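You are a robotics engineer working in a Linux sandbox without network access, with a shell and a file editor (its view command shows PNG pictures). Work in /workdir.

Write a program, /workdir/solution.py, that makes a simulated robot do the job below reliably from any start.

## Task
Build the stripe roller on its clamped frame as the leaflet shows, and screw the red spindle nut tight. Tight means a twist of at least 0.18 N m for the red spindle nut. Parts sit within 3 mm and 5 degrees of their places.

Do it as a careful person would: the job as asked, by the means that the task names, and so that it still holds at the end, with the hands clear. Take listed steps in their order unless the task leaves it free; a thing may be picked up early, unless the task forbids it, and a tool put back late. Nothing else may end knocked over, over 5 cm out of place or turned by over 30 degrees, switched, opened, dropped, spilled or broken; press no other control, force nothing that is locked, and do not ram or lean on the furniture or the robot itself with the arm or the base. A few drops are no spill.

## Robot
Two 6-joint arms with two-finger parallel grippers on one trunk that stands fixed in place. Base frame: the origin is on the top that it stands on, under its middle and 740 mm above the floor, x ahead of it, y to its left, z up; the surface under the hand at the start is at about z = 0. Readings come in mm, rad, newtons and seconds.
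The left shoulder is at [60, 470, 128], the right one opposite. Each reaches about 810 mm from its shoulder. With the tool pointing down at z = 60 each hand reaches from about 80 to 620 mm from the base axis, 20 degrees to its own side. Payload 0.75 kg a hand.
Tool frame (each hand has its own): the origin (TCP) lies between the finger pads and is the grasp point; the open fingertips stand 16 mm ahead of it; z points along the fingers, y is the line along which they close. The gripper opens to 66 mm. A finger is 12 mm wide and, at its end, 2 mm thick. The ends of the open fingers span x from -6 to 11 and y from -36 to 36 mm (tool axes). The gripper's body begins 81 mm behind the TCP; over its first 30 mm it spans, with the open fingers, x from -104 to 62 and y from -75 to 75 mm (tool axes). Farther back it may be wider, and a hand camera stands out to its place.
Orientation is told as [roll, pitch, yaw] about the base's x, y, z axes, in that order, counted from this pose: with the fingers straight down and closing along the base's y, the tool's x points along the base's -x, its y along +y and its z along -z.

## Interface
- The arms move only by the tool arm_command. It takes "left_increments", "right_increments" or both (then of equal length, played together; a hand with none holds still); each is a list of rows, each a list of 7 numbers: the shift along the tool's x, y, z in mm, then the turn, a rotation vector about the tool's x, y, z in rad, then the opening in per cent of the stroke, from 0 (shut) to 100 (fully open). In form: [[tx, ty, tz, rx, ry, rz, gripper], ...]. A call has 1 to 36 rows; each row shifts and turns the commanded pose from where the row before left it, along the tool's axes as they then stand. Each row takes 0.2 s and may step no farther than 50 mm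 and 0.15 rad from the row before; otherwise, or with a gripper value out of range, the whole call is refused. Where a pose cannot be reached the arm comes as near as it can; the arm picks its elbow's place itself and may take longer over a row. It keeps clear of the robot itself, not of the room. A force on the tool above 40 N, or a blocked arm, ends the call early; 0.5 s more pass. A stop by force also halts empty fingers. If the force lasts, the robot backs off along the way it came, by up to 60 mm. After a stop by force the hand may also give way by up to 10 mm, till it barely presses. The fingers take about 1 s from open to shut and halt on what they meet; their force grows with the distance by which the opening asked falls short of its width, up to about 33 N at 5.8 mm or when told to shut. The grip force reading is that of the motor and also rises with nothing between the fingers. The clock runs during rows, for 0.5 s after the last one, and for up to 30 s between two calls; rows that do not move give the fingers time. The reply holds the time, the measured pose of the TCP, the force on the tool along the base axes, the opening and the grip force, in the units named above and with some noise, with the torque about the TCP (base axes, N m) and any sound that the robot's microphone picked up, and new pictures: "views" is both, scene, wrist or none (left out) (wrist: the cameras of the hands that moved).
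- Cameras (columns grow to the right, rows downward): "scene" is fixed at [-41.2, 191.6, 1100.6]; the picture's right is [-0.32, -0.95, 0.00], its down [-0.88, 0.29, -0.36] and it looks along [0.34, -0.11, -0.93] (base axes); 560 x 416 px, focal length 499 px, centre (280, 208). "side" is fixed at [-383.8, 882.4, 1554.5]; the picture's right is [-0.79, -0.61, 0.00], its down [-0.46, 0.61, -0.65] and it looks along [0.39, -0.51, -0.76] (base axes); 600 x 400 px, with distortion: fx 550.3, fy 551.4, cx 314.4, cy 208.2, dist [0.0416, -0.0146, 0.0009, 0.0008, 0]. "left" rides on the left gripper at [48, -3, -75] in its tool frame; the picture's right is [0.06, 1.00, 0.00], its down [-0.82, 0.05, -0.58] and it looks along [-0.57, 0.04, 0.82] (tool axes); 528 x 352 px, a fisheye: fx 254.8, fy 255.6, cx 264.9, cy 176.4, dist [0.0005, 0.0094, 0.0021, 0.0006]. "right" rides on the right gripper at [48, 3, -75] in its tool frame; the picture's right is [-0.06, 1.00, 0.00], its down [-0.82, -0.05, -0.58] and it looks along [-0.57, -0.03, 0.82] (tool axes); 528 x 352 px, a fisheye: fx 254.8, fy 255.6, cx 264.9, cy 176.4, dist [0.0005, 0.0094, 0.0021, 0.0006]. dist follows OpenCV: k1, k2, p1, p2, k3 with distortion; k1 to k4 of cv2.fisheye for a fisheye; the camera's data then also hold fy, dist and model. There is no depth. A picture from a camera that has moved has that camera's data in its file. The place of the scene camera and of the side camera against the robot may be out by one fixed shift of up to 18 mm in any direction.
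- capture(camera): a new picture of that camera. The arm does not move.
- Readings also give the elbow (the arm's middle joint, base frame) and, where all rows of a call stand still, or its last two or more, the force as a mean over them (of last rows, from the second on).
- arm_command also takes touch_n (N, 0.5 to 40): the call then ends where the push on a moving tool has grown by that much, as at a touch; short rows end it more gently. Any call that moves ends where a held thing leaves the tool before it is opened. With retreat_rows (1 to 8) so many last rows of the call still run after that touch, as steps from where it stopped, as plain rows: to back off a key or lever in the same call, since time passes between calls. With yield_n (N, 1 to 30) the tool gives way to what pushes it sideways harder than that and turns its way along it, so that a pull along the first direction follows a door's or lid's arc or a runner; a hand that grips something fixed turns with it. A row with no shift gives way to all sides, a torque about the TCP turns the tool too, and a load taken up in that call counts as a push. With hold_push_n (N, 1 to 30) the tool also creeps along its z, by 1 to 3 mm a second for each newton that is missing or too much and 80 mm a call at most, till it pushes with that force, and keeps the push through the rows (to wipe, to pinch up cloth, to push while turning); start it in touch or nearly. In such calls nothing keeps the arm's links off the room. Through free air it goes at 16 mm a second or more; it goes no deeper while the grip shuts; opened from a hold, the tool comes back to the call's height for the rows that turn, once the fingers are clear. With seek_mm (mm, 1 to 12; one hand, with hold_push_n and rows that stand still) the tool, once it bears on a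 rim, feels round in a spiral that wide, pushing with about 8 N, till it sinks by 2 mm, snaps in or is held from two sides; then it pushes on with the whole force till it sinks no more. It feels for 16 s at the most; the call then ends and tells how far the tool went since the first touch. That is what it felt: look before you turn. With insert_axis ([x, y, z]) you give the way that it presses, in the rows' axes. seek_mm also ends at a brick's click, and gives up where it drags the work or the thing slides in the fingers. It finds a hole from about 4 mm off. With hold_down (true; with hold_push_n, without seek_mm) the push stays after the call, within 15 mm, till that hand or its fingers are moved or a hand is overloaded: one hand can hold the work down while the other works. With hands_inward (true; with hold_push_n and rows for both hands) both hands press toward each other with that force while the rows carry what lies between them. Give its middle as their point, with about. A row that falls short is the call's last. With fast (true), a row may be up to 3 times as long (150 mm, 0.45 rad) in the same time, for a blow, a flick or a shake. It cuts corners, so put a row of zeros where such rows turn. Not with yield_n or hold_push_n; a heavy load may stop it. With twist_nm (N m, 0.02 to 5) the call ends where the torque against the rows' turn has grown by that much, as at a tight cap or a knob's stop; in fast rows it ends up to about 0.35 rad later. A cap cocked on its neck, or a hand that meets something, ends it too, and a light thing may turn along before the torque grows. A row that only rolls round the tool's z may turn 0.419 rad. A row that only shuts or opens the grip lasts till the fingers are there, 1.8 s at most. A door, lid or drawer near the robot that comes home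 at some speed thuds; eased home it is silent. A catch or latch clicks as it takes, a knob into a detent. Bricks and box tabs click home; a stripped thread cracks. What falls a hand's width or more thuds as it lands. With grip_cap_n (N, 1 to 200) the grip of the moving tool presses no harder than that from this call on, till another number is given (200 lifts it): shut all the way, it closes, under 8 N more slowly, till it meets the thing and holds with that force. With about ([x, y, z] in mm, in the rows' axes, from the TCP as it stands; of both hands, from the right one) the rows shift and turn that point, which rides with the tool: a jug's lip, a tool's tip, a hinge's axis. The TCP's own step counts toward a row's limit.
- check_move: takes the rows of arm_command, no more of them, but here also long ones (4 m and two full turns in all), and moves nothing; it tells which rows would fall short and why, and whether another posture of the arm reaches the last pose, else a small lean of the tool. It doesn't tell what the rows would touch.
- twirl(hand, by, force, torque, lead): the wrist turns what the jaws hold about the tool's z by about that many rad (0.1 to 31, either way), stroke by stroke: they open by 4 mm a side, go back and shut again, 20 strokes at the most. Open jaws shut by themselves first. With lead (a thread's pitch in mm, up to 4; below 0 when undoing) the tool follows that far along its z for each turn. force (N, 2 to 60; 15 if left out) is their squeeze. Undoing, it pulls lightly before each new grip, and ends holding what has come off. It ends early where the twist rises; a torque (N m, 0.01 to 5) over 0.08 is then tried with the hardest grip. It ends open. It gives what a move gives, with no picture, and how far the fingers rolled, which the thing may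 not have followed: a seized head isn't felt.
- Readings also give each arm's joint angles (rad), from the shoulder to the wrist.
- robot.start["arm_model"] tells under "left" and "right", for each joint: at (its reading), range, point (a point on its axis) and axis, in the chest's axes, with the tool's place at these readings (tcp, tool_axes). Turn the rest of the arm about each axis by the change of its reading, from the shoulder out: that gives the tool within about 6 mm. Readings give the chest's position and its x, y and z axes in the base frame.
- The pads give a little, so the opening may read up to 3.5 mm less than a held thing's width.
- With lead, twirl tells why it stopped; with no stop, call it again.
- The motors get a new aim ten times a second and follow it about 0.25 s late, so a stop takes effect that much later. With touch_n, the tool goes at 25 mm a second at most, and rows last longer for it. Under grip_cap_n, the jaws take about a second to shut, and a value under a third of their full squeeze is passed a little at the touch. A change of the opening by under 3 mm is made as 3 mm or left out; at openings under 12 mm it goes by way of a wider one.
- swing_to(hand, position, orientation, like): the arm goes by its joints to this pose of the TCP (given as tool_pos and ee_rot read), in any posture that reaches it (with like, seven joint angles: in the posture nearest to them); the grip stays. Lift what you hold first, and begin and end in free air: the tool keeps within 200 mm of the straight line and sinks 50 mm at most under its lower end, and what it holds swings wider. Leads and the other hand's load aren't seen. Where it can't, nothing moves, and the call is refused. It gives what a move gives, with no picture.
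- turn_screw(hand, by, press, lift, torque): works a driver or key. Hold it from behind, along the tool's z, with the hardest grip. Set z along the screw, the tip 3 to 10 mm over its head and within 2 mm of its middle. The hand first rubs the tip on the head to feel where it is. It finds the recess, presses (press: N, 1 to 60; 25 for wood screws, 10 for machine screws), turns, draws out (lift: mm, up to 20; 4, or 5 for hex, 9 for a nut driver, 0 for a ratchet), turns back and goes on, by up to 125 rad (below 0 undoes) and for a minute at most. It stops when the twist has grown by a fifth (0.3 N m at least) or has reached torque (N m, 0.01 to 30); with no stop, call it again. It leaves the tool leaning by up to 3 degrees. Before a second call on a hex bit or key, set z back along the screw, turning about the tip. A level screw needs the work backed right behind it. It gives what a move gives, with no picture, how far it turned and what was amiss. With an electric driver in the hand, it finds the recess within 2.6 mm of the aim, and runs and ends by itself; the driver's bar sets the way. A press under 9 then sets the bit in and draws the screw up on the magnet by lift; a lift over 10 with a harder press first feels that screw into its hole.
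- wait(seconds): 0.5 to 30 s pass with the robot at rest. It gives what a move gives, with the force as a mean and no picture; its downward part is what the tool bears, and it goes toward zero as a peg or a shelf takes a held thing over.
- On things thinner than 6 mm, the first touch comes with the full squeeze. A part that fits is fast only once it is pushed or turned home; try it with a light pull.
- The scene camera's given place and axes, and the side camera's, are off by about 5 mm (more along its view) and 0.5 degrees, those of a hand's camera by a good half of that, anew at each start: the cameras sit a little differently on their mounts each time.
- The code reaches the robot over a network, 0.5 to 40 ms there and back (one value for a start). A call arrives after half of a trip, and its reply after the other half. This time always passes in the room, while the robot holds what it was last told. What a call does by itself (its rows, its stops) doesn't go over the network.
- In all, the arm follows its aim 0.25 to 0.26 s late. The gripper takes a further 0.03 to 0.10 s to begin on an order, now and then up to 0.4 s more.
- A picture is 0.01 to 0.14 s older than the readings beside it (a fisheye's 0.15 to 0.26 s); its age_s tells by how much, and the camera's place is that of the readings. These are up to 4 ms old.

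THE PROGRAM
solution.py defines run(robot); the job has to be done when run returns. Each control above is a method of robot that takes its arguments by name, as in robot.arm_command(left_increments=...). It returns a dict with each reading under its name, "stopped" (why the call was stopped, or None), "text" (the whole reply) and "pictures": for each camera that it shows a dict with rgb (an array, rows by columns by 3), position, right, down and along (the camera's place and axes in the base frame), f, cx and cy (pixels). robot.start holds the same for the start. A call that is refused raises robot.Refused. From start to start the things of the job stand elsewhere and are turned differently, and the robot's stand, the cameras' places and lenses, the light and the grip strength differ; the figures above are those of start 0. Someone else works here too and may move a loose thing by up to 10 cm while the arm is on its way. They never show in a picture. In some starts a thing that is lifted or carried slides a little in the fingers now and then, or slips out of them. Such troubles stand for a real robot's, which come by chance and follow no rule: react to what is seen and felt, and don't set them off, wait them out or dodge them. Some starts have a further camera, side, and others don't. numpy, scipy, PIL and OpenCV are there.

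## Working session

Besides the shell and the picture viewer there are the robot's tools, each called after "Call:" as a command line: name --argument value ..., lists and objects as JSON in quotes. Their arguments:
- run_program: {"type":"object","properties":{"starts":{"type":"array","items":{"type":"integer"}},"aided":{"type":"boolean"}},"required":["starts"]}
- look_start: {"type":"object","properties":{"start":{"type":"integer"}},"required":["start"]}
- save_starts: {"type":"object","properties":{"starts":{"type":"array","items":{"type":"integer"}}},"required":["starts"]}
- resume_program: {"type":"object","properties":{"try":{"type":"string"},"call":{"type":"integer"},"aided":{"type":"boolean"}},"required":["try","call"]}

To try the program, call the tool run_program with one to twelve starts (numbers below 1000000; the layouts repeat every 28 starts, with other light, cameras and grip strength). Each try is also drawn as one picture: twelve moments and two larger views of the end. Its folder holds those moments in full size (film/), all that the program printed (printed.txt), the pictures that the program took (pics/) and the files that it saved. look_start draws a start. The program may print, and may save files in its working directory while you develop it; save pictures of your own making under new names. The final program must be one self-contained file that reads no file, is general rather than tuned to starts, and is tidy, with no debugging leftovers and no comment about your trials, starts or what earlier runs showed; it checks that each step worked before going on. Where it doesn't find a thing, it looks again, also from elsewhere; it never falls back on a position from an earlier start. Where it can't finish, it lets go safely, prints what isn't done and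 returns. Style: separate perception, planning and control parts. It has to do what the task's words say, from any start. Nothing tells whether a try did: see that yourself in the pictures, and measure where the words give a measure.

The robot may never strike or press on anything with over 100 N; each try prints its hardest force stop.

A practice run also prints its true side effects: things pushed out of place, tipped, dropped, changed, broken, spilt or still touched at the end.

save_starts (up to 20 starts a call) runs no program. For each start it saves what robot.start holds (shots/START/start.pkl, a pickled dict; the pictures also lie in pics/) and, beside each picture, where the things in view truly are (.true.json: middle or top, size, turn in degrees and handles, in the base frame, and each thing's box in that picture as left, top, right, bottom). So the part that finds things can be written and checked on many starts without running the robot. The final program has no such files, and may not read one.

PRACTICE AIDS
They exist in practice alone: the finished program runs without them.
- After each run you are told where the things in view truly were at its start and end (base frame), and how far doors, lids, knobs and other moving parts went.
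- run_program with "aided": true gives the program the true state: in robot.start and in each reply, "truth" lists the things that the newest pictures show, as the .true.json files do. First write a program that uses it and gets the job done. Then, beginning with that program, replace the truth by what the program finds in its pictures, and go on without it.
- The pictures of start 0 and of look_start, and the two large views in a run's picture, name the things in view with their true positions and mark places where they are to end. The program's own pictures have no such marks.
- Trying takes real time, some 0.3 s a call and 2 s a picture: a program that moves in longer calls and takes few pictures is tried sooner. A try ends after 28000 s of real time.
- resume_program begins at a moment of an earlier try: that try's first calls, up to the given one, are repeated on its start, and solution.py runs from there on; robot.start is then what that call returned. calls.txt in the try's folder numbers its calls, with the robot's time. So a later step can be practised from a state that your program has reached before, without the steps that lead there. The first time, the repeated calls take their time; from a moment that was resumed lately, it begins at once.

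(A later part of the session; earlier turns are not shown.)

```bash
cd /workdir; cat src/30_model* 
```

```text
# --------------------------------------------------------------------------------------
# The arms: kinematics, and calibration from the pictures
# --------------------------------------------------------------------------------------

MOVING_JOINTS = [0, 1, 3, 4, 5, 6]
CHEST = np.array([0.0, 0.0, 128.0])


def read_pose(reply, side):
    axes = Rotation.from_euler("xyz", reply[f"{side}_ee_rot"]).as_matrix() @ POINTING_DOWN
    return Pose(np.array(reply[f"{side}_tool_pos"], float), axes)


class Chain:
    """The kinematics of one arm."""

    def __init__(self, model):
        self.zero = np.array(model["at"])[MOVING_JOINTS]
        self.points = np.array(model["point"])[MOVING_JOINTS] + CHEST
        self.axes = unit(np.array(model["axis"], float)[MOVING_JOINTS])
        self.mirror = np.sign(self.axes[0, 2])
        self.low, self.high = np.array(model["range"])[MOVING_JOINTS].T
        self.tool = Pose(np.array(model["tcp"]) + CHEST, orthonormal(np.array(model["tool_axes"]).T))

    def forward(self, joints):
        """The tool's pose, each joint's axis, and a point on each axis."""
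        turn, shift = np.eye(3), np.zeros(3)
        axes, points = np.empty((6, 3)), np.empty((6, 3))
        for i in range(6):
            axes[i], points[i] = turn @ self.axes[i], turn @ self.points[i] + shift
            turn = turn @ rotation(self.axes[i] * (joints[i] - self.zero[i]))
            shift = points[i] - turn @ self.points[i]
        return Pose(shift, turn).carrying(self.tool), axes, points

    def pose(self, joints):
        return self.forward(joints)[0]

    def inverse(self, pose, near=None):
        """The joints for a pose, elbow up, or None where it is out of reach."""
        if near is None:
            outward = pose.position - self.points[0]
            waist = math.atan2(outward[1], outward[0])
            yaw = math.atan2(-pose.axes[0, 1], pose.axes[1, 1])
            roll = (waist - yaw + np.pi) % (2 * np.pi) - np.pi
            near = [self.mirror * waist, 0.1, 1.6, 0.0, 1.4, self.mirror * roll]
        joints = np.array(near, float)
        for _ in range(30):
            tool, axes, points = self.forward(joints)
            error = np.r_[pose.position - tool.position, 200 * rotation_vector(pose.axes @ tool.axes.T)]
            if np.abs(error).max() < 0.01:
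                return joints
            slopes = np.vstack([np.cross(axes, tool.position - points).T, 200 * axes.T])
            joints += np.linalg.solve(slopes.T @ slopes + 4 * np.eye(6), slopes.T @ error).clip(-0.4, 0.4)
        return None

    def allows(self, joints, margin=0.12):
        return (joints is not None and joints[2] > 0.55 and joints[4] > 0.2
                and np.all(joints > self.low + margin) and np.all(joints < self.high - margin))

    def weight_levers(self, joints):
        """The lever (m) of the hand's weight about each joint."""
        tool, axes, points = self.forward(joints)
        return (axes * np.cross(tool.to_world([0, 0, -120.0]) - points, -UP)).sum(1) / 1000.0


class MountedCamera:
    """A camera whose place on its carrier is a little off: by a shift, then a turn."""

    def __init__(self, mount, shift_spread, turn_spread):
        self.mount = mount
        self.spread = np.repeat([shift_spread, turn_spread], 3)
        self.errors = np.zeros(6)

    def carrier(self, _joints):
        """The carrier's pose, and the twists (turn, speed at the origin) of its own errors."""
        return Pose(np.zeros(3), np.eye(3)), np.zeros((0, 3)), np.zeros((0, 3))

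    def on_carrier(self):
        return Pose(self.mount.position + self.errors[:3], rotation(self.errors[3:6]) @ self.mount.axes)

    def place(self, joints=None):
        return self.carrier(joints)[0].carrying(self.on_carrier())

    def place_and_twists(self, joints):
        carrier, turns, speeds = self.carrier(joints)
        place, ways = carrier.carrying(self.on_carrier()), carrier.axes.T
        return (place, np.vstack([np.zeros((3, 3)), ways, turns]),
                np.vstack([ways, np.cross(place.position, ways), speeds]))


class ArmModel(MountedCamera):
    """An arm with its camera. Its joints are off their readings by an offset and by a sag."""

    def __init__(self, start, side):
        super().__init__(read_pose(start, side).seeing(told_place(start["pictures"][side])), 2.5, 0.006)
        self.side = side
        self.chain = Chain(start["arm_model"][side])
        self.spread = np.r_[self.spread, 0.02, 0.03, 0.03, 0.05, 0.05, 0.07, 1e-6, 0.05, 0.05, 0.1, 0.1, 1e-6]
        self.errors = np.zeros(18)

    def joint_errors(self, joints):
        return self.errors[6:12] + self.errors[12:] * self.chain.weight_levers(joints)

    def true_joints(self, read_joints):
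        return read_joints + self.joint_errors(read_joints)

    def read_joints(self, true_joints):
        return true_joints - self.joint_errors(true_joints - self.joint_errors(true_joints))

    def carrier(self, joints):
        if joints is None:
            return Pose(np.zeros(3), np.eye(3)), np.zeros((12, 3)), np.zeros((12, 3))
        tool, axes, points = self.chain.forward(self.true_joints(joints))
        turns = np.vstack([axes, axes * self.chain.weight_levers(joints)[:, None]])
        return tool, turns, np.cross(np.vstack([points, points]), turns)


@dataclass(eq=False)
class Part:
    """A part on the table: the middle of its top face, and when and how well it was last seen."""
    kind: Kind
    top: np.ndarray
    seen: float = 0.0
    quality: float = 0.0


@dataclass
class Shot:
    """Rays, in a camera's axes, to parts or to fixed points; joints None means the tool's axes."""
    camera: MountedCamera
    joints: np.ndarray
    targets: list
    rays: np.ndarray
    spread: float


def adjust(cameras, shots, rounds=4):
    """Bundle adjustment: the cameras' errors and the parts' places that best explain the shots."""
    parts = list({target: None for shot in shots for target in shot.targets if isinstance(target, Part)})
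    spread = np.concatenate([camera.spread for camera in cameras] + [np.full(2 * len(parts), 50.0)])
    first = dict(zip(cameras + parts, np.cumsum([0] + [len(c.spread) for c in cameras] + [2] * len(parts))))
    for remaining in range(rounds - 1, -1, -1):
        prior = np.concatenate([camera.errors for camera in cameras] + [np.zeros(2 * len(parts))])
        normal, pull = np.eye(len(spread)), -prior / spread
        for shot in shots:
            place, turns, speeds = shot.camera.place_and_twists(shot.joints)
            for target, ray in zip(shot.targets, shot.rays @ place.axes.T):
                point = target.top if isinstance(target, Part) else target
                square = (np.eye(3) - np.outer(ray, ray)) / np.linalg.norm(point - place.position) / shot.spread
                miss, slopes = square @ (point - place.position), np.zeros((3, len(spread)))
                slopes[:, first[shot.camera]:][:, :len(turns)] = -square @ (speeds + np.cross(turns, point)).T
                if isinstance(target, Part):
                    slopes[:, first[target]:][:, :2] = square[:, :2]
                slopes *= spread
                weight = 1.0 / (1.0 + miss @ miss / (2.5 * 2.0 ** max(remaining - 1, 0)) ** 2)
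                normal += weight * slopes.T @ slopes
                pull -= weight * slopes.T @ miss
        step = np.linalg.solve(normal, pull) * spread
        for camera in cameras:
            camera.errors += step[first[camera]:][:len(camera.errors)]
        for part in parts:
            part.top[:2] += step[first[part]:][:2]


def match_roughly(sightings, parts):
    """Pair sightings from an uncalibrated camera with parts, by the shift that most pairs share."""
    pairs = [(seen, part) for seen in sightings for part in parts
             if seen.kind is part.kind and distance_xy(seen.top, part.top) < 90]
    best, best_score = [], 0.0
    for pivot, anchor in pairs:
        agreeing = []
        for seen, part in pairs:
            miss = distance_xy(seen.top - pivot.top, part.top - anchor.top)
            if miss < 5 + 0.15 * distance_xy(seen.top, pivot.top):
                agreeing.append((seen, part))
        score = len(agreeing) - distance_xy(pivot.top, anchor.top) / 100
        if score > best_score:
            best, best_score = agreeing, score
    return best if len(best) > 1 else []


class World:
    """What is known: the calibration of the cameras and arms, the fixed things, the loose parts."""

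    def __init__(self, start):
        self.arms = {side: ArmModel(start, side) for side in ("left", "right")}
        self.scene = MountedCamera(told_place(start["pictures"]["scene"]), 12.0, 0.01)
        self.layout = Layout()
        self.spindle_seen = None
        self.stack = []
        self.parts = []
        self.shots = []
        self.looks = 0

    def stack_top(self):
        return COLLAR_TOP + sum(kind.height for kind in self.stack)

    def parts_of(self, kind):
        return [part for part in self.parts if part.kind is kind]

    def note_spindle(self, joints, xy):
        self.spindle_seen = joints, self.arms["right"].place(joints).to_local(at_height(xy, SPINDLE_TOP))

    def spindle(self):
        """The spindle's tip. It is kept as the right hand's camera saw it, to follow the calibration."""
        joints, in_camera = self.spindle_seen
        return at_height(self.arms["right"].place(joints).to_world(in_camera), SPINDLE_TOP)

    def _behind_stack(self, eye, point):
        if not self.stack:
            return False
        line = point + np.outer(np.linspace(COLLAR_TOP, self.stack_top(), 20) - point[2], eye - point) / (eye - point)[2]
        return np.linalg.norm((line - self.spindle())[:, :2], axis=1).min() < 12.0

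    def view(self, camera, joints, picture):
        return View(picture, camera.place(joints))

    def calibrate(self, rounds=4):
        adjust([*self.arms.values(), self.scene], self.shots, rounds)

    def _record(self, camera, joints, view, pairs):
        pairs = [(seen, part) for seen, part in pairs if seen.quality > 0.6]
        if pairs:
            rays = unit(view.place.to_local([seen.top for seen, _ in pairs]))
            spread = 0.35 / view.lens.focal[0]
            self.shots.append(Shot(camera, joints, [part for _, part in pairs], rays, spread))

    def note_fingertips(self, arm, picture):
        seen = find_fingertips(View(picture, arm.mount))
        if seen:
            self.shots.append(Shot(arm, None, [tip for tip, _ in seen], np.array([ray for _, ray in seen]), 0.005))

    def note_roughly(self, camera, joints, picture):
        """Learn a camera's errors from the parts already known, without changing the list of them."""
        view = self.view(camera, joints, picture)
        pairs = match_roughly(find_parts(view, Layout()), self.parts)
        self._record(camera, joints, view, pairs)
        self.calibrate(7)
        return len(pairs)

    def note(self, camera, joints, picture):
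        """Bring the list of parts up to date; gives the (sighting, part) pairs of this picture."""
        view = self.view(camera, joints, picture)
        self.looks += 1
        pairs = []
        for seen in find_parts(view, self.layout):
            if self._behind_stack(view.place.position, seen.top):
                continue
            same = [part for part in self.parts if part.kind is seen.kind and distance_xy(part.top, seen.top) < 6]
            if not same:
                same = [Part(seen.kind, seen.top.copy())]
                self.parts = [part for part in self.parts
                              if distance_xy(part.top, seen.top) > 0.7 * (part.kind.radius + seen.kind.radius)]
                self.parts += same
            same[0].seen, same[0].quality = self.looks, max(same[0].quality, seen.quality)
            pairs.append((seen, same[0]))
        self._record(camera, joints, view, pairs)
        for part in [part for part in self.parts if part.seen < self.looks]:
            if self._too_many(part.kind) and looks_bare(view, part.kind, part.top):
                self.parts.remove(part)
        return pairs

    def _too_many(self, kind):
        return len(self.parts_of(kind)) > STEPS.count(kind) - self.stack.count(kind)

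    def forget(self, part):
        self.parts = [other for other in self.parts if other is not part]
```

```bash
cd /workdir; cat src/40_planning*
```

```text
# --------------------------------------------------------------------------------------
# Planning
# --------------------------------------------------------------------------------------

TRAVEL_CLEARANCE = 18.0
TRAVEL_HEIGHT = 265.0
HOVER = 42.0
PAD_MIDDLE = 3.0
TABLE_EDGE = 590.0

# Balls (x, y, z, radius) that cover the hand, in the tool's axes; a finger's y is from its pad.
FINGER_BALLS = np.array([[x, y, z, radius] for xs, y, z, radius in (
    ((1, 6), 1.5, 13, 3), ((0, 7.5), 2.5, 6, 4.5), ((-1, 9), 4, -3, 6), ((-3, 11), 7, -14, 8),
    ((-6, 15), 11, -28, 11), ((-12, 22), 15, -46, 14), ((-6, 14), 18, -66, 15)) for x in xs])
BODY_BALLS = np.array([[x, y, -98, 20] for x in (-13, 14) for y in (-58, -30, 0, 30, 58)] + [
    [54, 0, -82, 13], [38, 0, -85, 10], [-87, -14, -112, 28], [-87, 14, -112, 28], [-52, 0, -122, 18],
    [-5, 0, -135, 36], [-5, 0, -170, 36], [0, 0, -205, 34]], float)
FOREARM = np.linspace(0.0, 0.87, 7)[:, None]
ARM_RADII = np.array([30.0, 30, 45, 34, 32, 32, 32, 32, 32])
ELBOW_OFFSET = 0.197


def tool_axes(yaw, tilt=0.0):
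    """Pointing down, turned by yaw; a tilt leans the fingers about the line along which they close."""
    return rotation(yaw * UP) @ rotation([0.0, -tilt, 0.0]) @ POINTING_DOWN


def hand_balls(opening, load=None):
    """The hand's balls at this opening, with those of a part held at the fingertips."""
    finger = FINGER_BALLS + [0.0, opening / 2, 0.0, 0.0]
    balls = [finger, finger * [1, -1, 1, 1], BODY_BALLS]
    if load:
        rim = around(10) * (load.radius - 4.0) + [PAD_MIDDLE, 0.0, FINGERTIP + fingertip_height(load) - 5.0]
        balls.append(np.column_stack([rim, np.full(len(rim), 5.0)]))
    return np.vstack(balls)


def arm_balls(axes, points):
    """The middles of balls on the upper arm's corner, which lies behind the elbow, and on the forearm."""
    corner = points[1] + rotation(-ELBOW_OFFSET * axes[1]) @ (points[2] - points[1]) * math.cos(ELBOW_OFFSET)
    return np.vstack([corner - 30.0 * axes[1], corner + 30.0 * axes[1], points[2] + FOREARM * (points[4] - points[2])])


def fingertip_height(kind):
    """How far above a part's underside the fingertips end when they hold it."""
    return max(2.0, 0.5 * kind.height - 5.0)


def outside(*beyond):
    """The distance from a solid, from how far a point lies beyond each pair of its faces."""
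    beyond = np.stack(np.broadcast_arrays(*beyond))
    return np.linalg.norm(np.maximum(beyond, 0.0), axis=0) + np.minimum(beyond.max(0), 0.0)


def block(pose, along, half_width, heights):
    def distance(points):
        x, y, z = np.moveaxis(pose.to_local(points), -1, 0)
        return outside(np.maximum(along[0] - x, x - along[1]), np.abs(y) - half_width,
                       np.maximum(heights[0] - z, z - heights[1]))
    return distance


def column(xy, radius, top):
    return lambda points: outside(np.linalg.norm(points[..., :2] - xy[:2], axis=-1) - radius,
                                  points[..., 2] - top)


def tent(leaflet):
    lean = math.atan2(0.5 * LEAFLET_DEPTH, LEAFLET_HEIGHT)

    def distance(points):
        x, y, z = np.moveaxis(leaflet.pose().to_local(points), -1, 0)
        return outside(z * math.sin(lean) - x * math.cos(lean), np.abs(y) - LEAFLET_HALF_WIDTH - 6.0,
                       z - LEAFLET_HEIGHT)
    return distance


def fixed_obstacles(world, stack_top):
    """(distance, margin) of each thing that stays where it is. First come the table's sides."""
    origin = np.zeros(2)
    obstacles = [(lambda points: TABLE_EDGE - np.abs(points[..., 1]), 0.0),
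                 (column(origin, POST_FOOT, 25.0), 3.0), (column(origin, 22.0, 2000.0), 8.0)]
    obstacles += [(column(base, ARM_FOOT, 15.0), 0.0) for base in ARM_BASES.values()]
    obstacles += [(column(base, 62.0, 170.0), 4.0) for base in ARM_BASES.values()]
    obstacles += [(tent(leaflet), 10.0) for leaflet in world.layout.leaflets]
    if world.layout.frame:
        frame = world.layout.frame.pose()
        spindle = frame.to_world([SPINDLE_ALONG, 0.0, 0.0])
        obstacles += [(block(frame, (-BOARD_HALF[0], BOARD_HALF[0]), BOARD_HALF[1], (0, BOARD_TOP)), 3.0),
                      (block(frame, (33, 65), 21.0, (0, 38)), 5.0),
                      (block(frame, (15, 92), 11.0, (0, 44)), 5.0),
                      (block(frame, (-16, 22), 6.0, (0, 116)), 6.0),
                      (block(frame, (-89, -60), 11.0, (0, 100)), 6.0),
                      (block(frame, HANDLE_ALONG, 15.0, (HANDLE_HEIGHT - 15, HANDLE_HEIGHT + 15)), 6.0),
                      (column(spindle, SPINDLE_RADIUS, SPINDLE_TOP), 6.0),
                      (column(spindle, YELLOW.radius if stack_top > COLLAR_TOP else 0.0, stack_top), 6.0)]
    return obstacles


class Planner:
    """Finds ways for one arm, in true joint angles, past the things that are known."""

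    def __init__(self, world, side, opening=FULL_OPENING, load=None, target=None, stack_top=None):
        self.chain, self.base = world.arms[side].chain, ARM_BASES[side]
        self.inward = -np.sign(self.base[1])
        self.balls = hand_balls(opening, load)
        self.obstacles = fixed_obstacles(world, stack_top or world.stack_top()) + [
            (column(part.top, part.kind.radius, part.top[2]), 2.0) for part in world.parts if part is not target]

    def clearances(self, postures):
        """For each posture, the room left to each obstacle; last, that to the table."""
        centres = []
        for joints in postures:
            tool, axes, points = self.chain.forward(joints)
            centres.append(np.vstack([tool.to_world(self.balls[:, :3]), arm_balls(axes, points)]))
        centres, radii = np.array(centres), np.r_[self.balls[:, 3], ARM_RADII]
        rooms = [distance(centres) - margin for distance, margin in self.obstacles] + [centres[..., 2]]
        return (np.array(rooms) - radii).min(-1).T

    def reach(self, pose, near=None):
        joints = self.chain.inverse(pose, near)
        return joints if self.chain.allows(joints) else None

    def posture(self, radius, bearing, height, roll, tilt=0.0):
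        """The joints that put the tool at this radius and bearing (toward the other arm) from the base."""
        yaw = self.inward * bearing
        axes = tool_axes(yaw, tilt) @ rotation(self.chain.mirror * roll * UP)
        return self.reach(Pose(at_height(self.base + radius * heading(yaw)[:2], height), axes))

    def _sweep(self, start, end):
        """Postures close together from start to end, with their clearances."""
        shift = self.chain.pose(end).position - self.chain.pose(start).position
        count = math.ceil(max(np.linalg.norm(shift) / 8.0, np.abs(end - start).max() / 0.06, 1.0))
        postures = np.linspace(start, end, count + 1)
        return postures, self.clearances(postures)

    def passable(self, start, end):
        """Whether the way comes no nearer to anything than is safe, or than its own ends are."""
        rooms = self._sweep(start, end)[1]
        return bool(np.all(rooms >= np.minimum(np.minimum(rooms[0], rooms[-1]), TRAVEL_CLEARANCE) - 1.5))

    def paced(self, start, end):
        """The postures of the rows from start to end; they are shorter where there is little room."""
        postures, rooms = self._sweep(start, end)
        poses = [self.chain.pose(joints) for joints in postures]
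        moves = [a.seeing(b) for a, b in zip(poses, poses[1:])]
        rows = [max(np.linalg.norm(move.position) / 30.0, np.linalg.norm(rotation_vector(move.axes)) / 0.125)
                for move in moves]
        pace = np.interp(rooms[1:, 1:].min(1), (0.0, 30.0), (0.35, 1.0))
        elapsed = np.r_[0.0, np.cumsum(rows / pace + 1e-6)]
        ticks = np.linspace(0.0, elapsed[-1], math.ceil(elapsed[-1]) + 1)[1:]
        return start + np.interp(ticks, elapsed, np.linspace(0, 1, len(postures)))[:, None] * (end - start)

    def _ways_out(self, joints, scatter):
        """Postures above this one: straight up, toward the open middle, and so many at random."""
        pose = self.chain.pose(joints)
        outward = pose.position[:2] - self.base
        radius, bearing = np.linalg.norm(outward), self.inward * math.atan2(outward[1], outward[0])
        yield from (self.reach(pose.shifted(rise * UP), joints) for rise in (30.0, 90.0, 180.0))
        for height in (110.0, 190.0, TRAVEL_HEIGHT):
            if height > pose.position[2] - 30:
                yield self.posture(np.clip(radius, 250, 430), max(bearing, 0.0), height, joints[5])
        yield self.posture(270.0, max(bearing, 0.2), TRAVEL_HEIGHT + 20, joints[5])
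        yield self.posture(300.0, 0.7, TRAVEL_HEIGHT + 20, joints[5])
        chance = np.random.default_rng(scatter)
        for _ in range(scatter):
            shift = at_height(chance.normal(0, 45, 2), chance.uniform(0, max(40.0, 260 - pose.position[2])))
            yield self.reach(Pose(pose.position + shift, rotation(chance.normal(0, 0.15, 3)) @ pose.axes), joints)

    def route(self, start, end):
        """A short passable chain of postures from start to end, or None."""
        if self.passable(start, end):
            return [start, end]
        for scatter in (0, 25, 60):
            stops = [joints for ends in (start, end) for joints in self._ways_out(ends, scatter) if joints is not None]
            way = self._shortest(start, end, stops)
            if way:
                return way
        return None

    def _shortest(self, start, end, stops):
        stops = np.array([start, end] + stops)
        rooms = self.clearances(stops)
        usable = np.all(rooms >= np.minimum(rooms[:2].min(0) - 1.5, 0.0), 1)
        stops, tightness = stops[usable], np.maximum(TRAVEL_CLEARANCE - rooms[usable].min(1), 0.0)
        places = np.array([np.r_[self.chain.pose(joints).position, 60 * joints] for joints in stops])
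        lengths = np.linalg.norm(places[:, None] - places, axis=-1) + 20.0 + 8.0 * tightness
        queue, settled = [(0.0, 0.0, [0])], set()
        while queue:
            _, length, way = heapq.heappop(queue)
            here = way[-1]
            if here in settled or (len(way) > 1 and not self.passable(stops[way[-2]], stops[here])):
                continue
            if here == 1:
                return list(stops[way])
            settled.add(here)
            for onward in set(range(len(stops))) - settled:
                longer = length + lengths[here, onward]
                heapq.heappush(queue, (longer + (onward != 1) * lengths[onward, 1], longer, way + [onward]))
        return None


@dataclass
class Grasp:
    """How one hand takes a part that stands on the table, or sets it down; joints are those above it."""
    side: str
    kind: Kind
    axes: np.ndarray
    tilt: float
    opening: float
    joints: np.ndarray = None
    room: float = 0.0
    score: float = 0.0

    def pose(self, xy, rise=0.0):
        """The tool's pose for a part at this place, or so much above it."""
        corners = FINGER_OUTLINE[1:3] * [1, 0, 1] @ self.axes.T
        height = fingertip_height(self.kind) * math.cos(self.tilt) - corners[:, 2].min()
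        middle = self.axes @ [PAD_MIDDLE, 0.0, FINGERTIP - 0.5 * self.kind.height]
        return Pose(at_height(xy[:2] - middle[:2], height + rise), self.axes)

    def is_ready_for_spindle(self):
        return self.side == "right" and self.tilt == 0.0


def find_grasp(world, side, kind, xy, tilts, target=None, roll=0.0, stack_top=None):
    """The grasp with the most room, and the least turning from this roll; None if none is in reach."""
    outward = xy[:2] - ARM_BASES[side]
    bearing = math.atan2(outward[1], outward[0])
    planners = {spare: Planner(world, side, min(FULL_OPENING, 2 * kind.radius + spare), None, target, stack_top)
                for spare in (22.0, 10.0)}
    grasps = []
    for tilt, turn in itertools.product(tilts, np.radians(np.arange(-160, 161, 10))):
        grasp = Grasp(side, kind, tool_axes(bearing - turn, tilt), tilt, 0.0)
        low = planners[22.0].reach(grasp.pose(xy))
        high = None if low is None else planners[22.0].reach(grasp.pose(xy, HOVER), low)
        if high is None:
            continue
        body = grasp.pose(xy).to_world(BODY_BALLS[:, :3])[:, 2] - BODY_BALLS[:, 3]
        for spare, planner in planners.items():
            rooms = planner.clearances(np.linspace(low, high, 4)).min(0)
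            room = min(rooms[1:-1].min(), body.min() - 12.0, 0.2 * rooms[0] if rooms[0] < 0 else np.inf)
            score = min(room, 14.0) + 4 * min(room, 0.0) + 0.6 * spare - 1.5 * abs(high[5] - roll) - 15 * abs(tilt)
            grasps.append(replace(grasp, opening=min(FULL_OPENING, 2 * kind.radius + spare),
                                  joints=high, room=room, score=score + 30 * (room > 0)))
    return max(grasps, key=lambda grasp: grasp.score, default=None)


UPRIGHT = (0.0,)
LEANING = (-0.7, -0.55, -0.4, -0.2, 0.2, 0.4, 0.55, 0.7)
TIGHTEST_ROOM = -5.0


def choose_grasp(world, part, roll=0.0, stack_top=None):
    """The right hand upright if there is room; else any grasp that can bring the part to a better place."""
    tight = []
    for side, tilts in (("right", UPRIGHT), ("left", UPRIGHT), ("right", LEANING), ("left", LEANING)):
        if distance_xy(part.top, ARM_BASES[side]) < 600 + 170 * max(tilts):
            grasp = find_grasp(world, side, part.kind, part.top, tilts, part, roll, stack_top)
            if grasp and grasp.room > 2.0:
                return grasp
            if grasp and grasp.room > TIGHTEST_ROOM:
                tight.append(grasp)
    return max(tight, key=lambda grasp: grasp.room, default=None)


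def find_free_spot(world, grasp, near, is_bare):
    """A bare place where this hand can set its part down and the right hand can take it upright."""
    spots = table_grid((130, 400, -500, 130), 20.0).reshape(-1, 2)
    things = Planner(world, "right").obstacles
    room = np.min([distance(at_height(spots, height)) for distance, _ in things for height in (10.0, 100.0)], 0)
    room -= grasp.kind.radius
    costs = 0.1 * np.linalg.norm(spots - near[:2], axis=-1) - np.minimum(room, 55.0)
    for side in ("right", grasp.side):
        costs += np.maximum(np.abs(np.linalg.norm(spots - ARM_BASES[side], axis=-1) - 380.0) - 130.0, 0.0)
    for index in [i for i in np.argsort(costs) if room[i] > 12.0 and is_bare(spots[i])][:25]:
        upright = find_grasp(world, "right", grasp.kind, spots[index], UPRIGHT, stack_top=SPINDLE_SHOULDER)
        if upright and upright.room > 8.0:
            setting = find_grasp(world, grasp.side, grasp.kind, spots[index], (grasp.tilt,), roll=grasp.joints[5])
            if setting and setting.room > 8.0:
                return spots[index], setting
    return None
```

Call:
run_program --starts '[0,19,2,7]' --aided false

```text
start 0: the program ran to its end; ended at 402 s after 200 calls; force stops 0; side effects: none; picture: runs/014_start0/film.png
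truly, at the start (base frame, mm): orange end disc middle [384.0, 147.0, 5.0], turned 12.0 degrees; wide yellow ring middle [428.0, -276.0, 13.0], turned -86.0 degrees; short black spacer middle [202.0, -114.0, 5.0], turned -140.0 degrees; narrow blue ring middle [428.0, -29.0, 7.0], turned -15.0 degrees; long white spacer middle [212.0, -18.0, 10.0], turned 162.0 degrees; narrow blue ring middle [434.0, -179.0, 7.0], turned -40.0 degrees; short black spacer middle [293.0, -45.0, 5.0], turned 87.0 degrees; wide yellow ring middle [264.0, 147.0, 13.0], turned 6.0 degrees; orange end disc middle [192.0, -232.0, 5.0], turned -55.0 degrees; red spindle nut middle [94.0, -46.0, 8.0], turned -84.0 degrees; stencil frame middle [313.0, 510.0, 22.0], turned -90.0 degrees; blue clamp bar middle [227.0, 510.0, 6.0], turned -90.0 degrees; blank stencil middle [432.0, 510.0, 8.0], turned -89.0 degrees; letter stencil middle [435.0, 441.0, 8.0], turned -88.0 degrees; letter stencil middle [432.0, 372.0, 8.0], turned -92.0 degrees; letter stencil middle [435.0, 579.0, 8.0], turned -92.0 degrees
truly, at the end (base frame, mm): orange end disc middle [384.0, 147.0, 5.0], turned 12.0 degrees; wide yellow ring middle [325.0, -125.0, 65.0], turned -68.0 degrees; short black spacer middle [325.0, -125.0, 83.0], turned -155.0 degrees; narrow blue ring middle [325.0, -125.0, 127.0], turned -13.0 degrees; long white spacer middle [325.0, -125.0, 111.0], turned 144.0 degrees; narrow blue ring middle [325.0, -125.0, 94.0], turned -34.0 degrees; short black spacer middle [293.0, -45.0, 5.0], turned 87.0 degrees; wide yellow ring middle [264.0, 147.0, 13.0], turned 6.0 degrees; orange end disc middle [326.0, -125.0, 47.0], turned -61.0 degrees; red spindle nut middle [94.0, -46.0, 8.0], turned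 -84.0 degrees; steel washer middle [340.0, 242.0, 17.0], turned 90.0 degrees; green thumb nut middle [273.0, 244.0, 8.0], turned 90.0 degrees; washer rest middle [340.0, 242.0, 8.0], turned -90.0 degrees; stencil frame middle [313.0, 510.0, 22.0], turned -90.0 degrees; blue clamp bar middle [227.0, 510.0, 6.0], turned -90.0 degrees; letter stencil middle [432.0, 234.0, 8.0], turned -88.0 degrees
Trying again: the short black spacer is not where it was
Trying again: the short black spacer is not where it was
Trying again: the short black spacer is not where it was
Trying again: the short black spacer is not where it was
Trying again: the short black spacer is not where it was
Trying again: the short black spacer is not where it was
Trying again: the short black spacer is not where it was
Trying again: the short black spacer is not where it was
Trying again: the short black spacer is not where it was
Not done: the short black spacer is not where it was
real 683 cpu 64

start 19: the program ran to its end; ended at 576 s after 314 calls; force stops 0; side effects: none; picture: runs/014_start19/film.png
truly, at the start (base frame, mm): orange end disc middle [176.0, -76.0, 5.0], turned 49.0 degrees; wide yellow ring middle [341.0, -15.0, 13.0], turned 144.0 degrees; short black spacer middle [191.0, -303.0, 5.0], turned 35.0 degrees; narrow blue ring middle [440.0, -360.0, 7.0], turned 146.0 degrees; long white spacer middle [434.0, -250.0, 10.0], turned -42.0 degrees; narrow blue ring middle [226.0, -214.0, 7.0], turned 14.0 degrees; short black spacer middle [227.0, 60.0, 5.0], turned -99.0 degrees; wide yellow ring middle [333.0, -109.0, 13.0], turned -62.0 degrees; orange end disc middle [200.0, -388.0, 5.0], turned 125.0 degrees; red spindle nut middle [413.0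, -460.0, 8.0], turned 140.0 degrees; stencil frame middle [313.0, 410.0, 22.0], turned -90.0 degrees; blue clamp bar middle [227.0, 410.0, 6.0], turned -90.0 degrees; letter stencil middle [435.0, 479.0, 8.0], turned -92.0 degrees; blank stencil middle [432.0, 410.0, 8.0], turned -89.0 degrees; letter stencil middle [432.0, 548.0, 8.0], turned -88.0 degrees; letter stencil middle [435.0, 341.0, 8.0], turned -88.0 degrees
truly, at the end (base frame, mm): orange end disc middle [325.0, -225.0, 47.0], turned 7.0 degrees; wide yellow ring middle [325.0, -225.0, 157.0], turned 57.0 degrees; short black spacer middle [325.0, -225.0, 83.0], turned 9.0 degrees; narrow blue ring middle [325.0, -225.0, 127.0], turned 131.0 degrees; long white spacer middle [325.0, -225.0, 111.0], turned -57.0 degrees; narrow blue ring middle [325.0, -225.0, 94.0], turned 1.0 degrees; short black spacer middle [325.0, -224.0, 139.0], turned -168.0 degrees; wide yellow ring middle [325.0, -225.0, 65.0], turned -89.0 degrees; orange end disc middle [325.0, -225.0, 175.0], turned 52.0 degrees; red spindle nut middle [325.0, -225.0, 188.0], turned 49.0 degrees; stencil frame middle [313.0, 410.0, 22.0], turned -90.0 degrees; blue clamp bar middle [227.0, 410.0, 6.0], turned -90.0 degrees; letter stencil middle [435.0, 479.0, 8.0], turned -92.0 degrees; blank stencil middle [432.0, 410.0, 8.0], turned -89.0 degrees; letter stencil middle [432.0, 548.0, 8.0], turned -88.0 degrees; letter stencil middle [435.0, 341.0, 8.0], turned -88.0 degrees
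    wound 0.3773647153759448 [0.05221380693588181, 0.02337134628147712, 0.0504209672760347, 0.01871866297331581, 0.0019318294711398202, 0.06782106248096996]
real 1156 cpu 64

start 2: the program ran to its end; ended at 819 s after 485 calls; force stops 2, the hardest at 57 N; side effects: none; picture: runs/014_start2/film.png
truly, at the start (base frame, mm): orange end disc middle [435.0, -11.0, 5.0], turned -86.0 degrees; wide yellow ring middle [63.0, -106.0, 13.0], turned -110.0 degrees; short black spacer middle [435.0, -360.0, 5.0], turned 174.0 degrees; narrow blue ring middle [254.0, -261.0, 7.0], turned -156.0 degrees; long white spacer middle [323.0, 56.0, 10.0], turned 59.0 degrees; narrow blue ring middle [148.0, -268.0, 7.0], turned -52.0 degrees; short black spacer middle [416.0, -258.0, 5.0], turned -149.0 degrees; wide yellow ring middle [422.0, -111.0, 13.0], turned -132.0 degrees; orange end disc middle [263.0, -395.0, 5.0], turned 110.0 degrees; red spindle nut middle [308.0, -494.0, 8.0], turned -118.0 degrees; stencil frame middle [313.0, 510.0, 22.0], turned -90.0 degrees; blue clamp bar middle [227.0, 510.0, 6.0], turned -90.0 degrees; blank stencil middle [432.0, 510.0, 8.0], turned -89.0 degrees; letter stencil middle [435.0, 441.0, 8.0], turned -88.0 degrees; letter stencil middle [432.0, 372.0, 8.0], turned -92.0 degrees; letter stencil middle [435.0, 579.0, 8.0], turned -92.0 degrees
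truly, at the end (base frame, mm): orange end disc middle [325.0, -124.0, 175.0], turned -172.0 degrees; wide yellow ring middle [325.0, -125.0, 157.0], turned 141.0 degrees; short black spacer middle [325.0, -125.0, 83.0], turned -30.0 degrees; narrow blue ring middle [325.0, -125.0, 127.0], turned -19.0 degrees; long white spacer middle [325.0, -125.0, 111.0], turned 93.0 degrees; narrow blue ring middle [325.0, -125.0, 94.0], turned 16.0 degrees; short black spacer middle [325.0, -125.0, 139.0], turned 42.0 degrees; wide yellow ring middle [326.0, -125.0, 65.0], turned -85.0 degrees; orange end disc middle [325.0, -124.0, 47.0], turned -77.0 degrees; red spindle nut middle [325.0, -125.0, 188.0], turned -15.0 degrees; stencil frame middle [313.0, 510.0, 22.0], turned -90.0 degrees; blue clamp bar middle [227.0, 510.0, 6.0], turned -90.0 degrees; letter stencil middle [435.0, 441.0, 8.0], turned -88.0 degrees; blank stencil middle [432.0, 510.0, 8.0], turned -89.0 degrees; letter stencil middle [432.0, 372.0, 8.0], turned -92.0 degrees; letter stencil middle [435.0, 579.0, 8.0], turned -92.0 degrees
    wound 0.035571400612926664 [0.05814346010119612]
    wound 0.01993372182453782 [0.05814346010119612]
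    wound 0.020055474599464322 [0.05814346010119612]
    wound 0.046419329706636536 [0.05814346010119612, 0.007143559424879787]
    wound 0.04495609954371238 [0.05814346010119612, 0.007143559424879787]
    wound 0.031977596711854725 [0.05814346010119612, 0.007143559424879787, 0.01568719071941451, 0.028385062466007426, 0.06967895166877407]
Trying again: the fingers missed the nut
Trying again: the fingers missed the nut
Trying again: the fingers missed the nut
    wound 0.4888323375707418 []
real 1545 cpu 67

start 7: the program ran to its end; ended at 704 s after 358 calls; force stops 0; side effects: none; picture: runs/014_start7/film.png
truly, at the start (base frame, mm): orange end disc middle [190.0, 26.0, 5.0], turned 83.0 degrees; wide yellow ring middle [317.0, 84.0, 13.0], turned -2.0 degrees; short black spacer middle [135.0, -316.0, 5.0], turned 72.0 degrees; narrow blue ring middle [95.0, -152.0, 7.0], turned -61.0 degrees; long white spacer middle [341.0, -97.0, 10.0], turned 56.0 degrees; narrow blue ring middle [264.0, -445.0, 7.0], turned 95.0 degrees; short black spacer middle [113.0, 47.0, 5.0], turned 113.0 degrees; wide yellow ring middle [185.0, -169.0, 13.0], turned 118.0 degrees; orange end disc middle [354.0, -241.0, 5.0], turned -13.0 degrees; red spindle nut middle [379.0, -322.0, 8.0], turned -89.0 degrees; stencil frame middle [263.0, 460.0, 22.0], turned -90.0 degrees; blank stencil middle [382.0, 460.0, 8.0], turned -89.0 degrees; letter stencil middle [385.0, 529.0, 8.0], turned -92.0 degrees; letter stencil middle [385.0, 391.0, 8.0], turned -88.0 degrees; blue clamp bar middle [177.0, 460.0, 6.0], turned -90.0 degrees; stencil leaflet middle [559.0, 460.0, 133.0], turned -90.0 degrees
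truly, at the end (base frame, mm): orange end disc middle [275.0, -175.0, 47.0], turned 65.0 degrees; wide yellow ring middle [276.0, -174.0, 157.0], turned -27.0 degrees; short black spacer middle [276.0, -175.0, 139.0], turned -1.0 degrees; narrow blue ring middle [275.0, -175.0, 94.0], turned -94.0 degrees; long white spacer middle [275.0, -175.0, 111.0], turned 40.0 degrees; narrow blue ring middle [275.0, -175.0, 127.0], turned -163.0 degrees; short black spacer middle [275.0, -175.0, 83.0], turned 81.0 degrees; wide yellow ring middle [276.0, -175.0, 65.0], turned 20.0 degrees; orange end disc middle [275.0, -174.0, 175.0], turned 42.0 degrees; red spindle nut middle [275.0, -175.0, 188.0], turned -62.0 degrees; stencil frame middle [263.0, 460.0, 22.0], turned -90.0 degrees; blank stencil middle [382.0, 460.0, 8.0], turned -89.0 degrees; letter stencil middle [385.0, 529.0, 8.0], turned -92.0 degrees; letter stencil middle [385.0, 391.0, 8.0], turned -88.0 degrees; blue clamp bar middle [177.0, 460.0, 6.0], turned -90.0 degrees; stencil leaflet middle [559.0, 460.0, 133.0], turned -90.0 degrees
Trying again: the short black spacer is not where it was
Trying again: the short black spacer is not where it was
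Trying again: the short black spacer is not where it was
Trying again: the short black spacer is not where it was
Trying again: the short black spacer is not where it was
Trying again: the short black spacer is not where it was
    wound 0.31287592432867517 [0.03651622604354579, 0.04058666698812679, 0.028516869443020645, 0.019060731358888448, 0.010730013639756985, 0.06593113971811514, 0.05469275624284224]
real 1178 cpu 79
```

```bash
cd /workdir; grep -n "choose\|Trying\|seated\|find_held\|survey" runs/014_start0/trace.txt | cut -c1-220; echo; grep -n "choose\|Trying\|seated\|find_held" runs/014_start7/trace.txt | cut -c1-220; sed -n '/survey/,+3p' runs/014_start0/trace.txt | cut -c1-600
```

```text
38:    survey Layout(frame=Footprint(middle=array([ 323.04, -205.77]), yaw=np.float64(1.5669942022751389)), leaflets=[Footprint(middle=array([ 512. , -142.5]), yaw=np.float64(0.0)), Footprint(middle=array([512., 507.]), 
53:Trying again: the short black spacer is not where it was
54:    choose == orange end disc [ 189.09 -232.82   10.  ] right tilt 0.0 room 34.0 open 62.0
68:    find_held expected [1.9 0.  6.4] [ 0.11 -0.19] got [2.38 0.11 6.35] [ 1.16 -0.19] q0.82
89:    seated orange end disc [-1.22  0.31  1.63] 0.6389122606807768
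91:    choose == wide yellow ring [ 425.54 -275.98   26.  ] right tilt 0.0 room 15.0 open 66.0
105:    find_held expected [ 2.07  0.   -3.99] [0.32 0.23] got [ 1.06  0.09 -1.94] [-0.37  0.23] q0.71
126:    seated wide yellow ring [-0.03  0.3  -1.53] 0.7081189298580022
128:    choose == short black spacer [ 200.22 -114.2    10.  ] right tilt 0.0 room 27.0 open 48.0
143:    find_held expected [2.95 0.   7.06] [ 0.25 -0.12] got [3.66 0.1  6.88] [ 0.9  -0.12] q0.75
164:    seated short black spacer [-0.33  0.81 -1.08] 0.4666419949424429
166:    choose == narrow blue ring [ 431.78 -179.11   13.  ] right tilt 0.0 room 15.5 open 66.0
180:    find_held expected [1.51 0.   3.89] [ 0.29 -0.14] got [0.14 0.06 6.32] [-0.23 -0.14] q0.79
201:    seated narrow blue ring [-0.64  0.55 -0.71] 0.5558895464795901
203:    choose == long white spacer [210.01 -17.84  20.  ] right tilt 0.0 room 38.6 open 48.0
218:    find_held expected [ 0.24  0.   -2.02] [ 0.84 -0.11] got [ 0.15  0.12 -2.02] [ 0.47 -0.11] q0.57
239:    seated long white spacer [-1.09 -0.44  0.57] 0.5567865013247031
241:    choose == narrow blue ring [425.65 -29.58  13.  ] right tilt 0.0 room 2.4 open 66.0
255:    find_held expected [3.58 0.   4.74] [0.04 0.04] got [2.56 0.14 7.09] [-2.05  0.04] q0.74
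274:    seated narrow blue ring [ 0.1   0.47 -0.71] 0.6100791139969569
276:    choose == short black spacer [290.82 -44.94  10.  ] right tilt 0.0 room 4.5 open 48.0
280:Trying again: the short black spacer is not where it was
283:    choose == short black spacer [290.71 -44.87  10.  ] right tilt 0.0 room 4.6 open 48.0
287:Trying again: the short black spacer is not where it was
290:    choose == short black spacer [290.7  -44.86  10.  ] right tilt 0.0 room 4.6 open 48.0
294:Trying again: the short black spacer is not where it was
297:    choose == short black spacer [290.7  -44.83  10.  ] right tilt 0.0 room 4.6 open 48.0
301:Trying again: the short black spacer is not where it was
304:    choose == short black spacer [290.68 -44.84  10.  ] right tilt 0.0 room 4.6 open 48.0
308:Trying again: the short black spacer is not where it was
311:    choose == short black spacer [290.7  -44.83  10.  ] right tilt 0.0 room 4.6 open 48.0
315:Trying again: the short black spacer is not where it was
318:    choose == short black spacer [290.71 -44.85  10.  ] right tilt 0.0 room 4.6 open 48.0
322:Trying again: the short black spacer is not where it was
325:    choose == short black spacer [290.7  -44.86  10.  ] right tilt 0.0 room 4.6 open 48.0
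329:Trying again: the short black spacer is not where it was

50:    choose == orange end disc [188.24  24.8   10.  ] right tilt 0.0 room 26.5 open 62.0
65:    find_held expected [1.72 0.   6.11] [0.38 0.05] got [ 2.6  -0.14  5.7 ] [2.   0.05] q0.79
86:    seated orange end disc [-0.48  0.12  1.9 ] 0.7134650855259967
88:    choose == wide yellow ring [ 180.39 -170.92   26.  ] right tilt 0.0 room 18.6 open 66.0
102:    find_held expected [ 3.66  0.   -3.18] [-0.23  0.04] got [ 3.4  -0.17 -3.59] [-0.04  0.04] q0.82
123:    seated wide yellow ring [-0.08  0.47 -0.89] 0.7331921405406372
125:    choose == short black spacer [110.8   46.67  10.  ] right tilt 0.0 room 16.5 open 48.0
129:Trying again: the short black spacer is not where it was
130:    choose == short black spacer [ 128.49 -317.59   10.  ] right tilt -0.4 room 20.0 open 48.0
152:    choose == short black spacer [ 170. -240.   10.] right tilt 0.0 room 18.0 open 48.0
155:Trying again: the short black spacer is not where it was
158:    choose == short black spacer [110.92  46.41  10.  ] right tilt 0.0 room 16.4 open 48.0
162:Trying again: the short black spacer is not where it was
163:    choose == short black spacer [ 170.03 -241.12   10.  ] right tilt 0.0 room 17.4 open 48.0
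166:Trying again: the short black spacer is not where it was
169:    choose == short black spacer [110.97  46.44  10.  ] right tilt 0.0 room 16.5 open 48.0
173:Trying again: the short black spacer is not where it was
174:    choose == short black spacer [ 170.02 -241.11   10.  ] right tilt 0.0 room 17.4 open 48.0
177:Trying again: the short black spacer is not where it was
180:    choose == short black spacer [110.92  46.44  10.  ] right tilt 0.0 room 16.4 open 48.0
195:    find_held expected [2.08 0.   7.1 ] [0.02 0.03] got [ 2.56 -0.36  5.51] [0.87 0.03] q0.76
216:    seated short black spacer [-0.8   0.18 -0.22] 0.6912042570586262
218:    choose == narrow blue ring [  90.48 -152.21   13.  ] right tilt 0.0 room 46.6 open 66.0
232:    find_held expected [2.85 0.   4.05] [0.09 0.52] got [ 2.8  -0.17  4.03] [-0.6   0.52] q0.81
253:    seated narrow blue ring [-0.09  0.44 -2.  ] 0.7282544197029597
255:    choose == long white spacer [ 337.92 -100.27   20.  ] right tilt 0.0 room 14.6 open 48.0
270:    find_held expected [3.64 0.   0.51] [-0.09  0.  ] got [ 2.16 -0.23  5.18] [1.85 0.  ] q0.61
291:    seated long white spacer [-0.71  0.12 -0.61] 0.644105389095694
293:    choose == narrow blue ring [ 256.81 -447.     13.  ] right tilt 0.0 room 2.1 open 66.0
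307:    find_held expected [2.91 0.   4.37] [ 0.14 -0.03] got [ 2.45 -0.06  6.28] [-0.96 -0.03] q0.77
326:    seated narrow blue ring [ 0.04  0.04 -2.01] 0.6903792474820833
328:    choose == short black spacer [ 170.28 -240.32   10.  ] right tilt 0.0 room 21.0 open 48.0
343:    find_held expected [2.72 0.   7.79] [-0.2  -0.02] got [ 3.47 -0.01  7.24] [ 1.44 -0.02] q0.84
362:    seated short black spacer [-0.33 -0.53  0.05] 0.5790501229146648
364:    choose == wide yellow ring [316.09  81.35  26.  ] left tilt 0.0 room 55.1 open 66.0
387:    choose == wide yellow ring [250.   0.  26.] right tilt 0.0 room 76.3 open 66.0
402:    find_held expected [ 2.59  0.   -3.87] [0.03 0.08] got [ 1.83 -0.09 -2.25] [-0.65  0.08] q0.76
421:    seated wide yellow ring [ 0.53  0.55 -1.61] 0.7556408312379933
423:    choose == orange end disc [ 349.19 -244.04   10.  ] right tilt 0.4 room 3.5 open 62.0
446:    choose == orange end disc [330. -60.  10.] right tilt 0.0 room 33.1 open 62.0
460:    find_held expected [2.21 0.   7.1 ] [0.02 0.01] got [1.87 0.03 8.29] [0.91 0.01] q0.77
477:    seated orange end disc [-0.79 -0.09 -0.47] 0.6042519925691882
481:    choose == red spindle nut [ 373.36 -325.35   16.  ] right tilt 0.0 room 5.6 open 54.0
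496:    find_held expected [3.57 0.   3.4 ] [-0.11 -0.12] got [ 0.76 -0.11  7.09] [-8.54 -0.12] q0.71
580:    seated red spindle nut [ 0.46  0.14 -1.28] 0.7307255747338178
    survey Layout(frame=Footprint(middle=array([ 323.04, -205.77]), yaw=np.float64(1.5669942022751389)), leaflets=[Footprint(middle=array([ 512. , -142.5]), yaw=np.float64(0.0)), Footprint(middle=array([512., 507.]), yaw=np.float64(0.0))])
yellow[ 425.5 -276.2]q0.97 blue[ 432.  -178.9]q0.94 blue[425.8 -29.2]q0.92 orange[381.9 147.1]q0.98 orange[ 189.1 -232.8]q0.98 yellow[262.1 146.6]q0.98 white[210.  -17.7]q0.99 red[ 91.7 -45.9]q0.95 black[ 200.  -114.1]q0.93 black[291. -45.]q0.86
 left [-1.08  0.5  -1.3 ] [-0.07 -0.19  0.01 -0.1  -0.33 -0.02 -0.18  0.69 -1.15  0.    0.56  0.58 -0.17  1.53  0.  ]
 right [ 0.42 -0.92  0.43] [-0.2  -0.14  0.07  0.13 -0.33 -0.21  0.14 -0.07  1.08  0.    0.85  1.76 -0.43 -1.14  0.  ]
```

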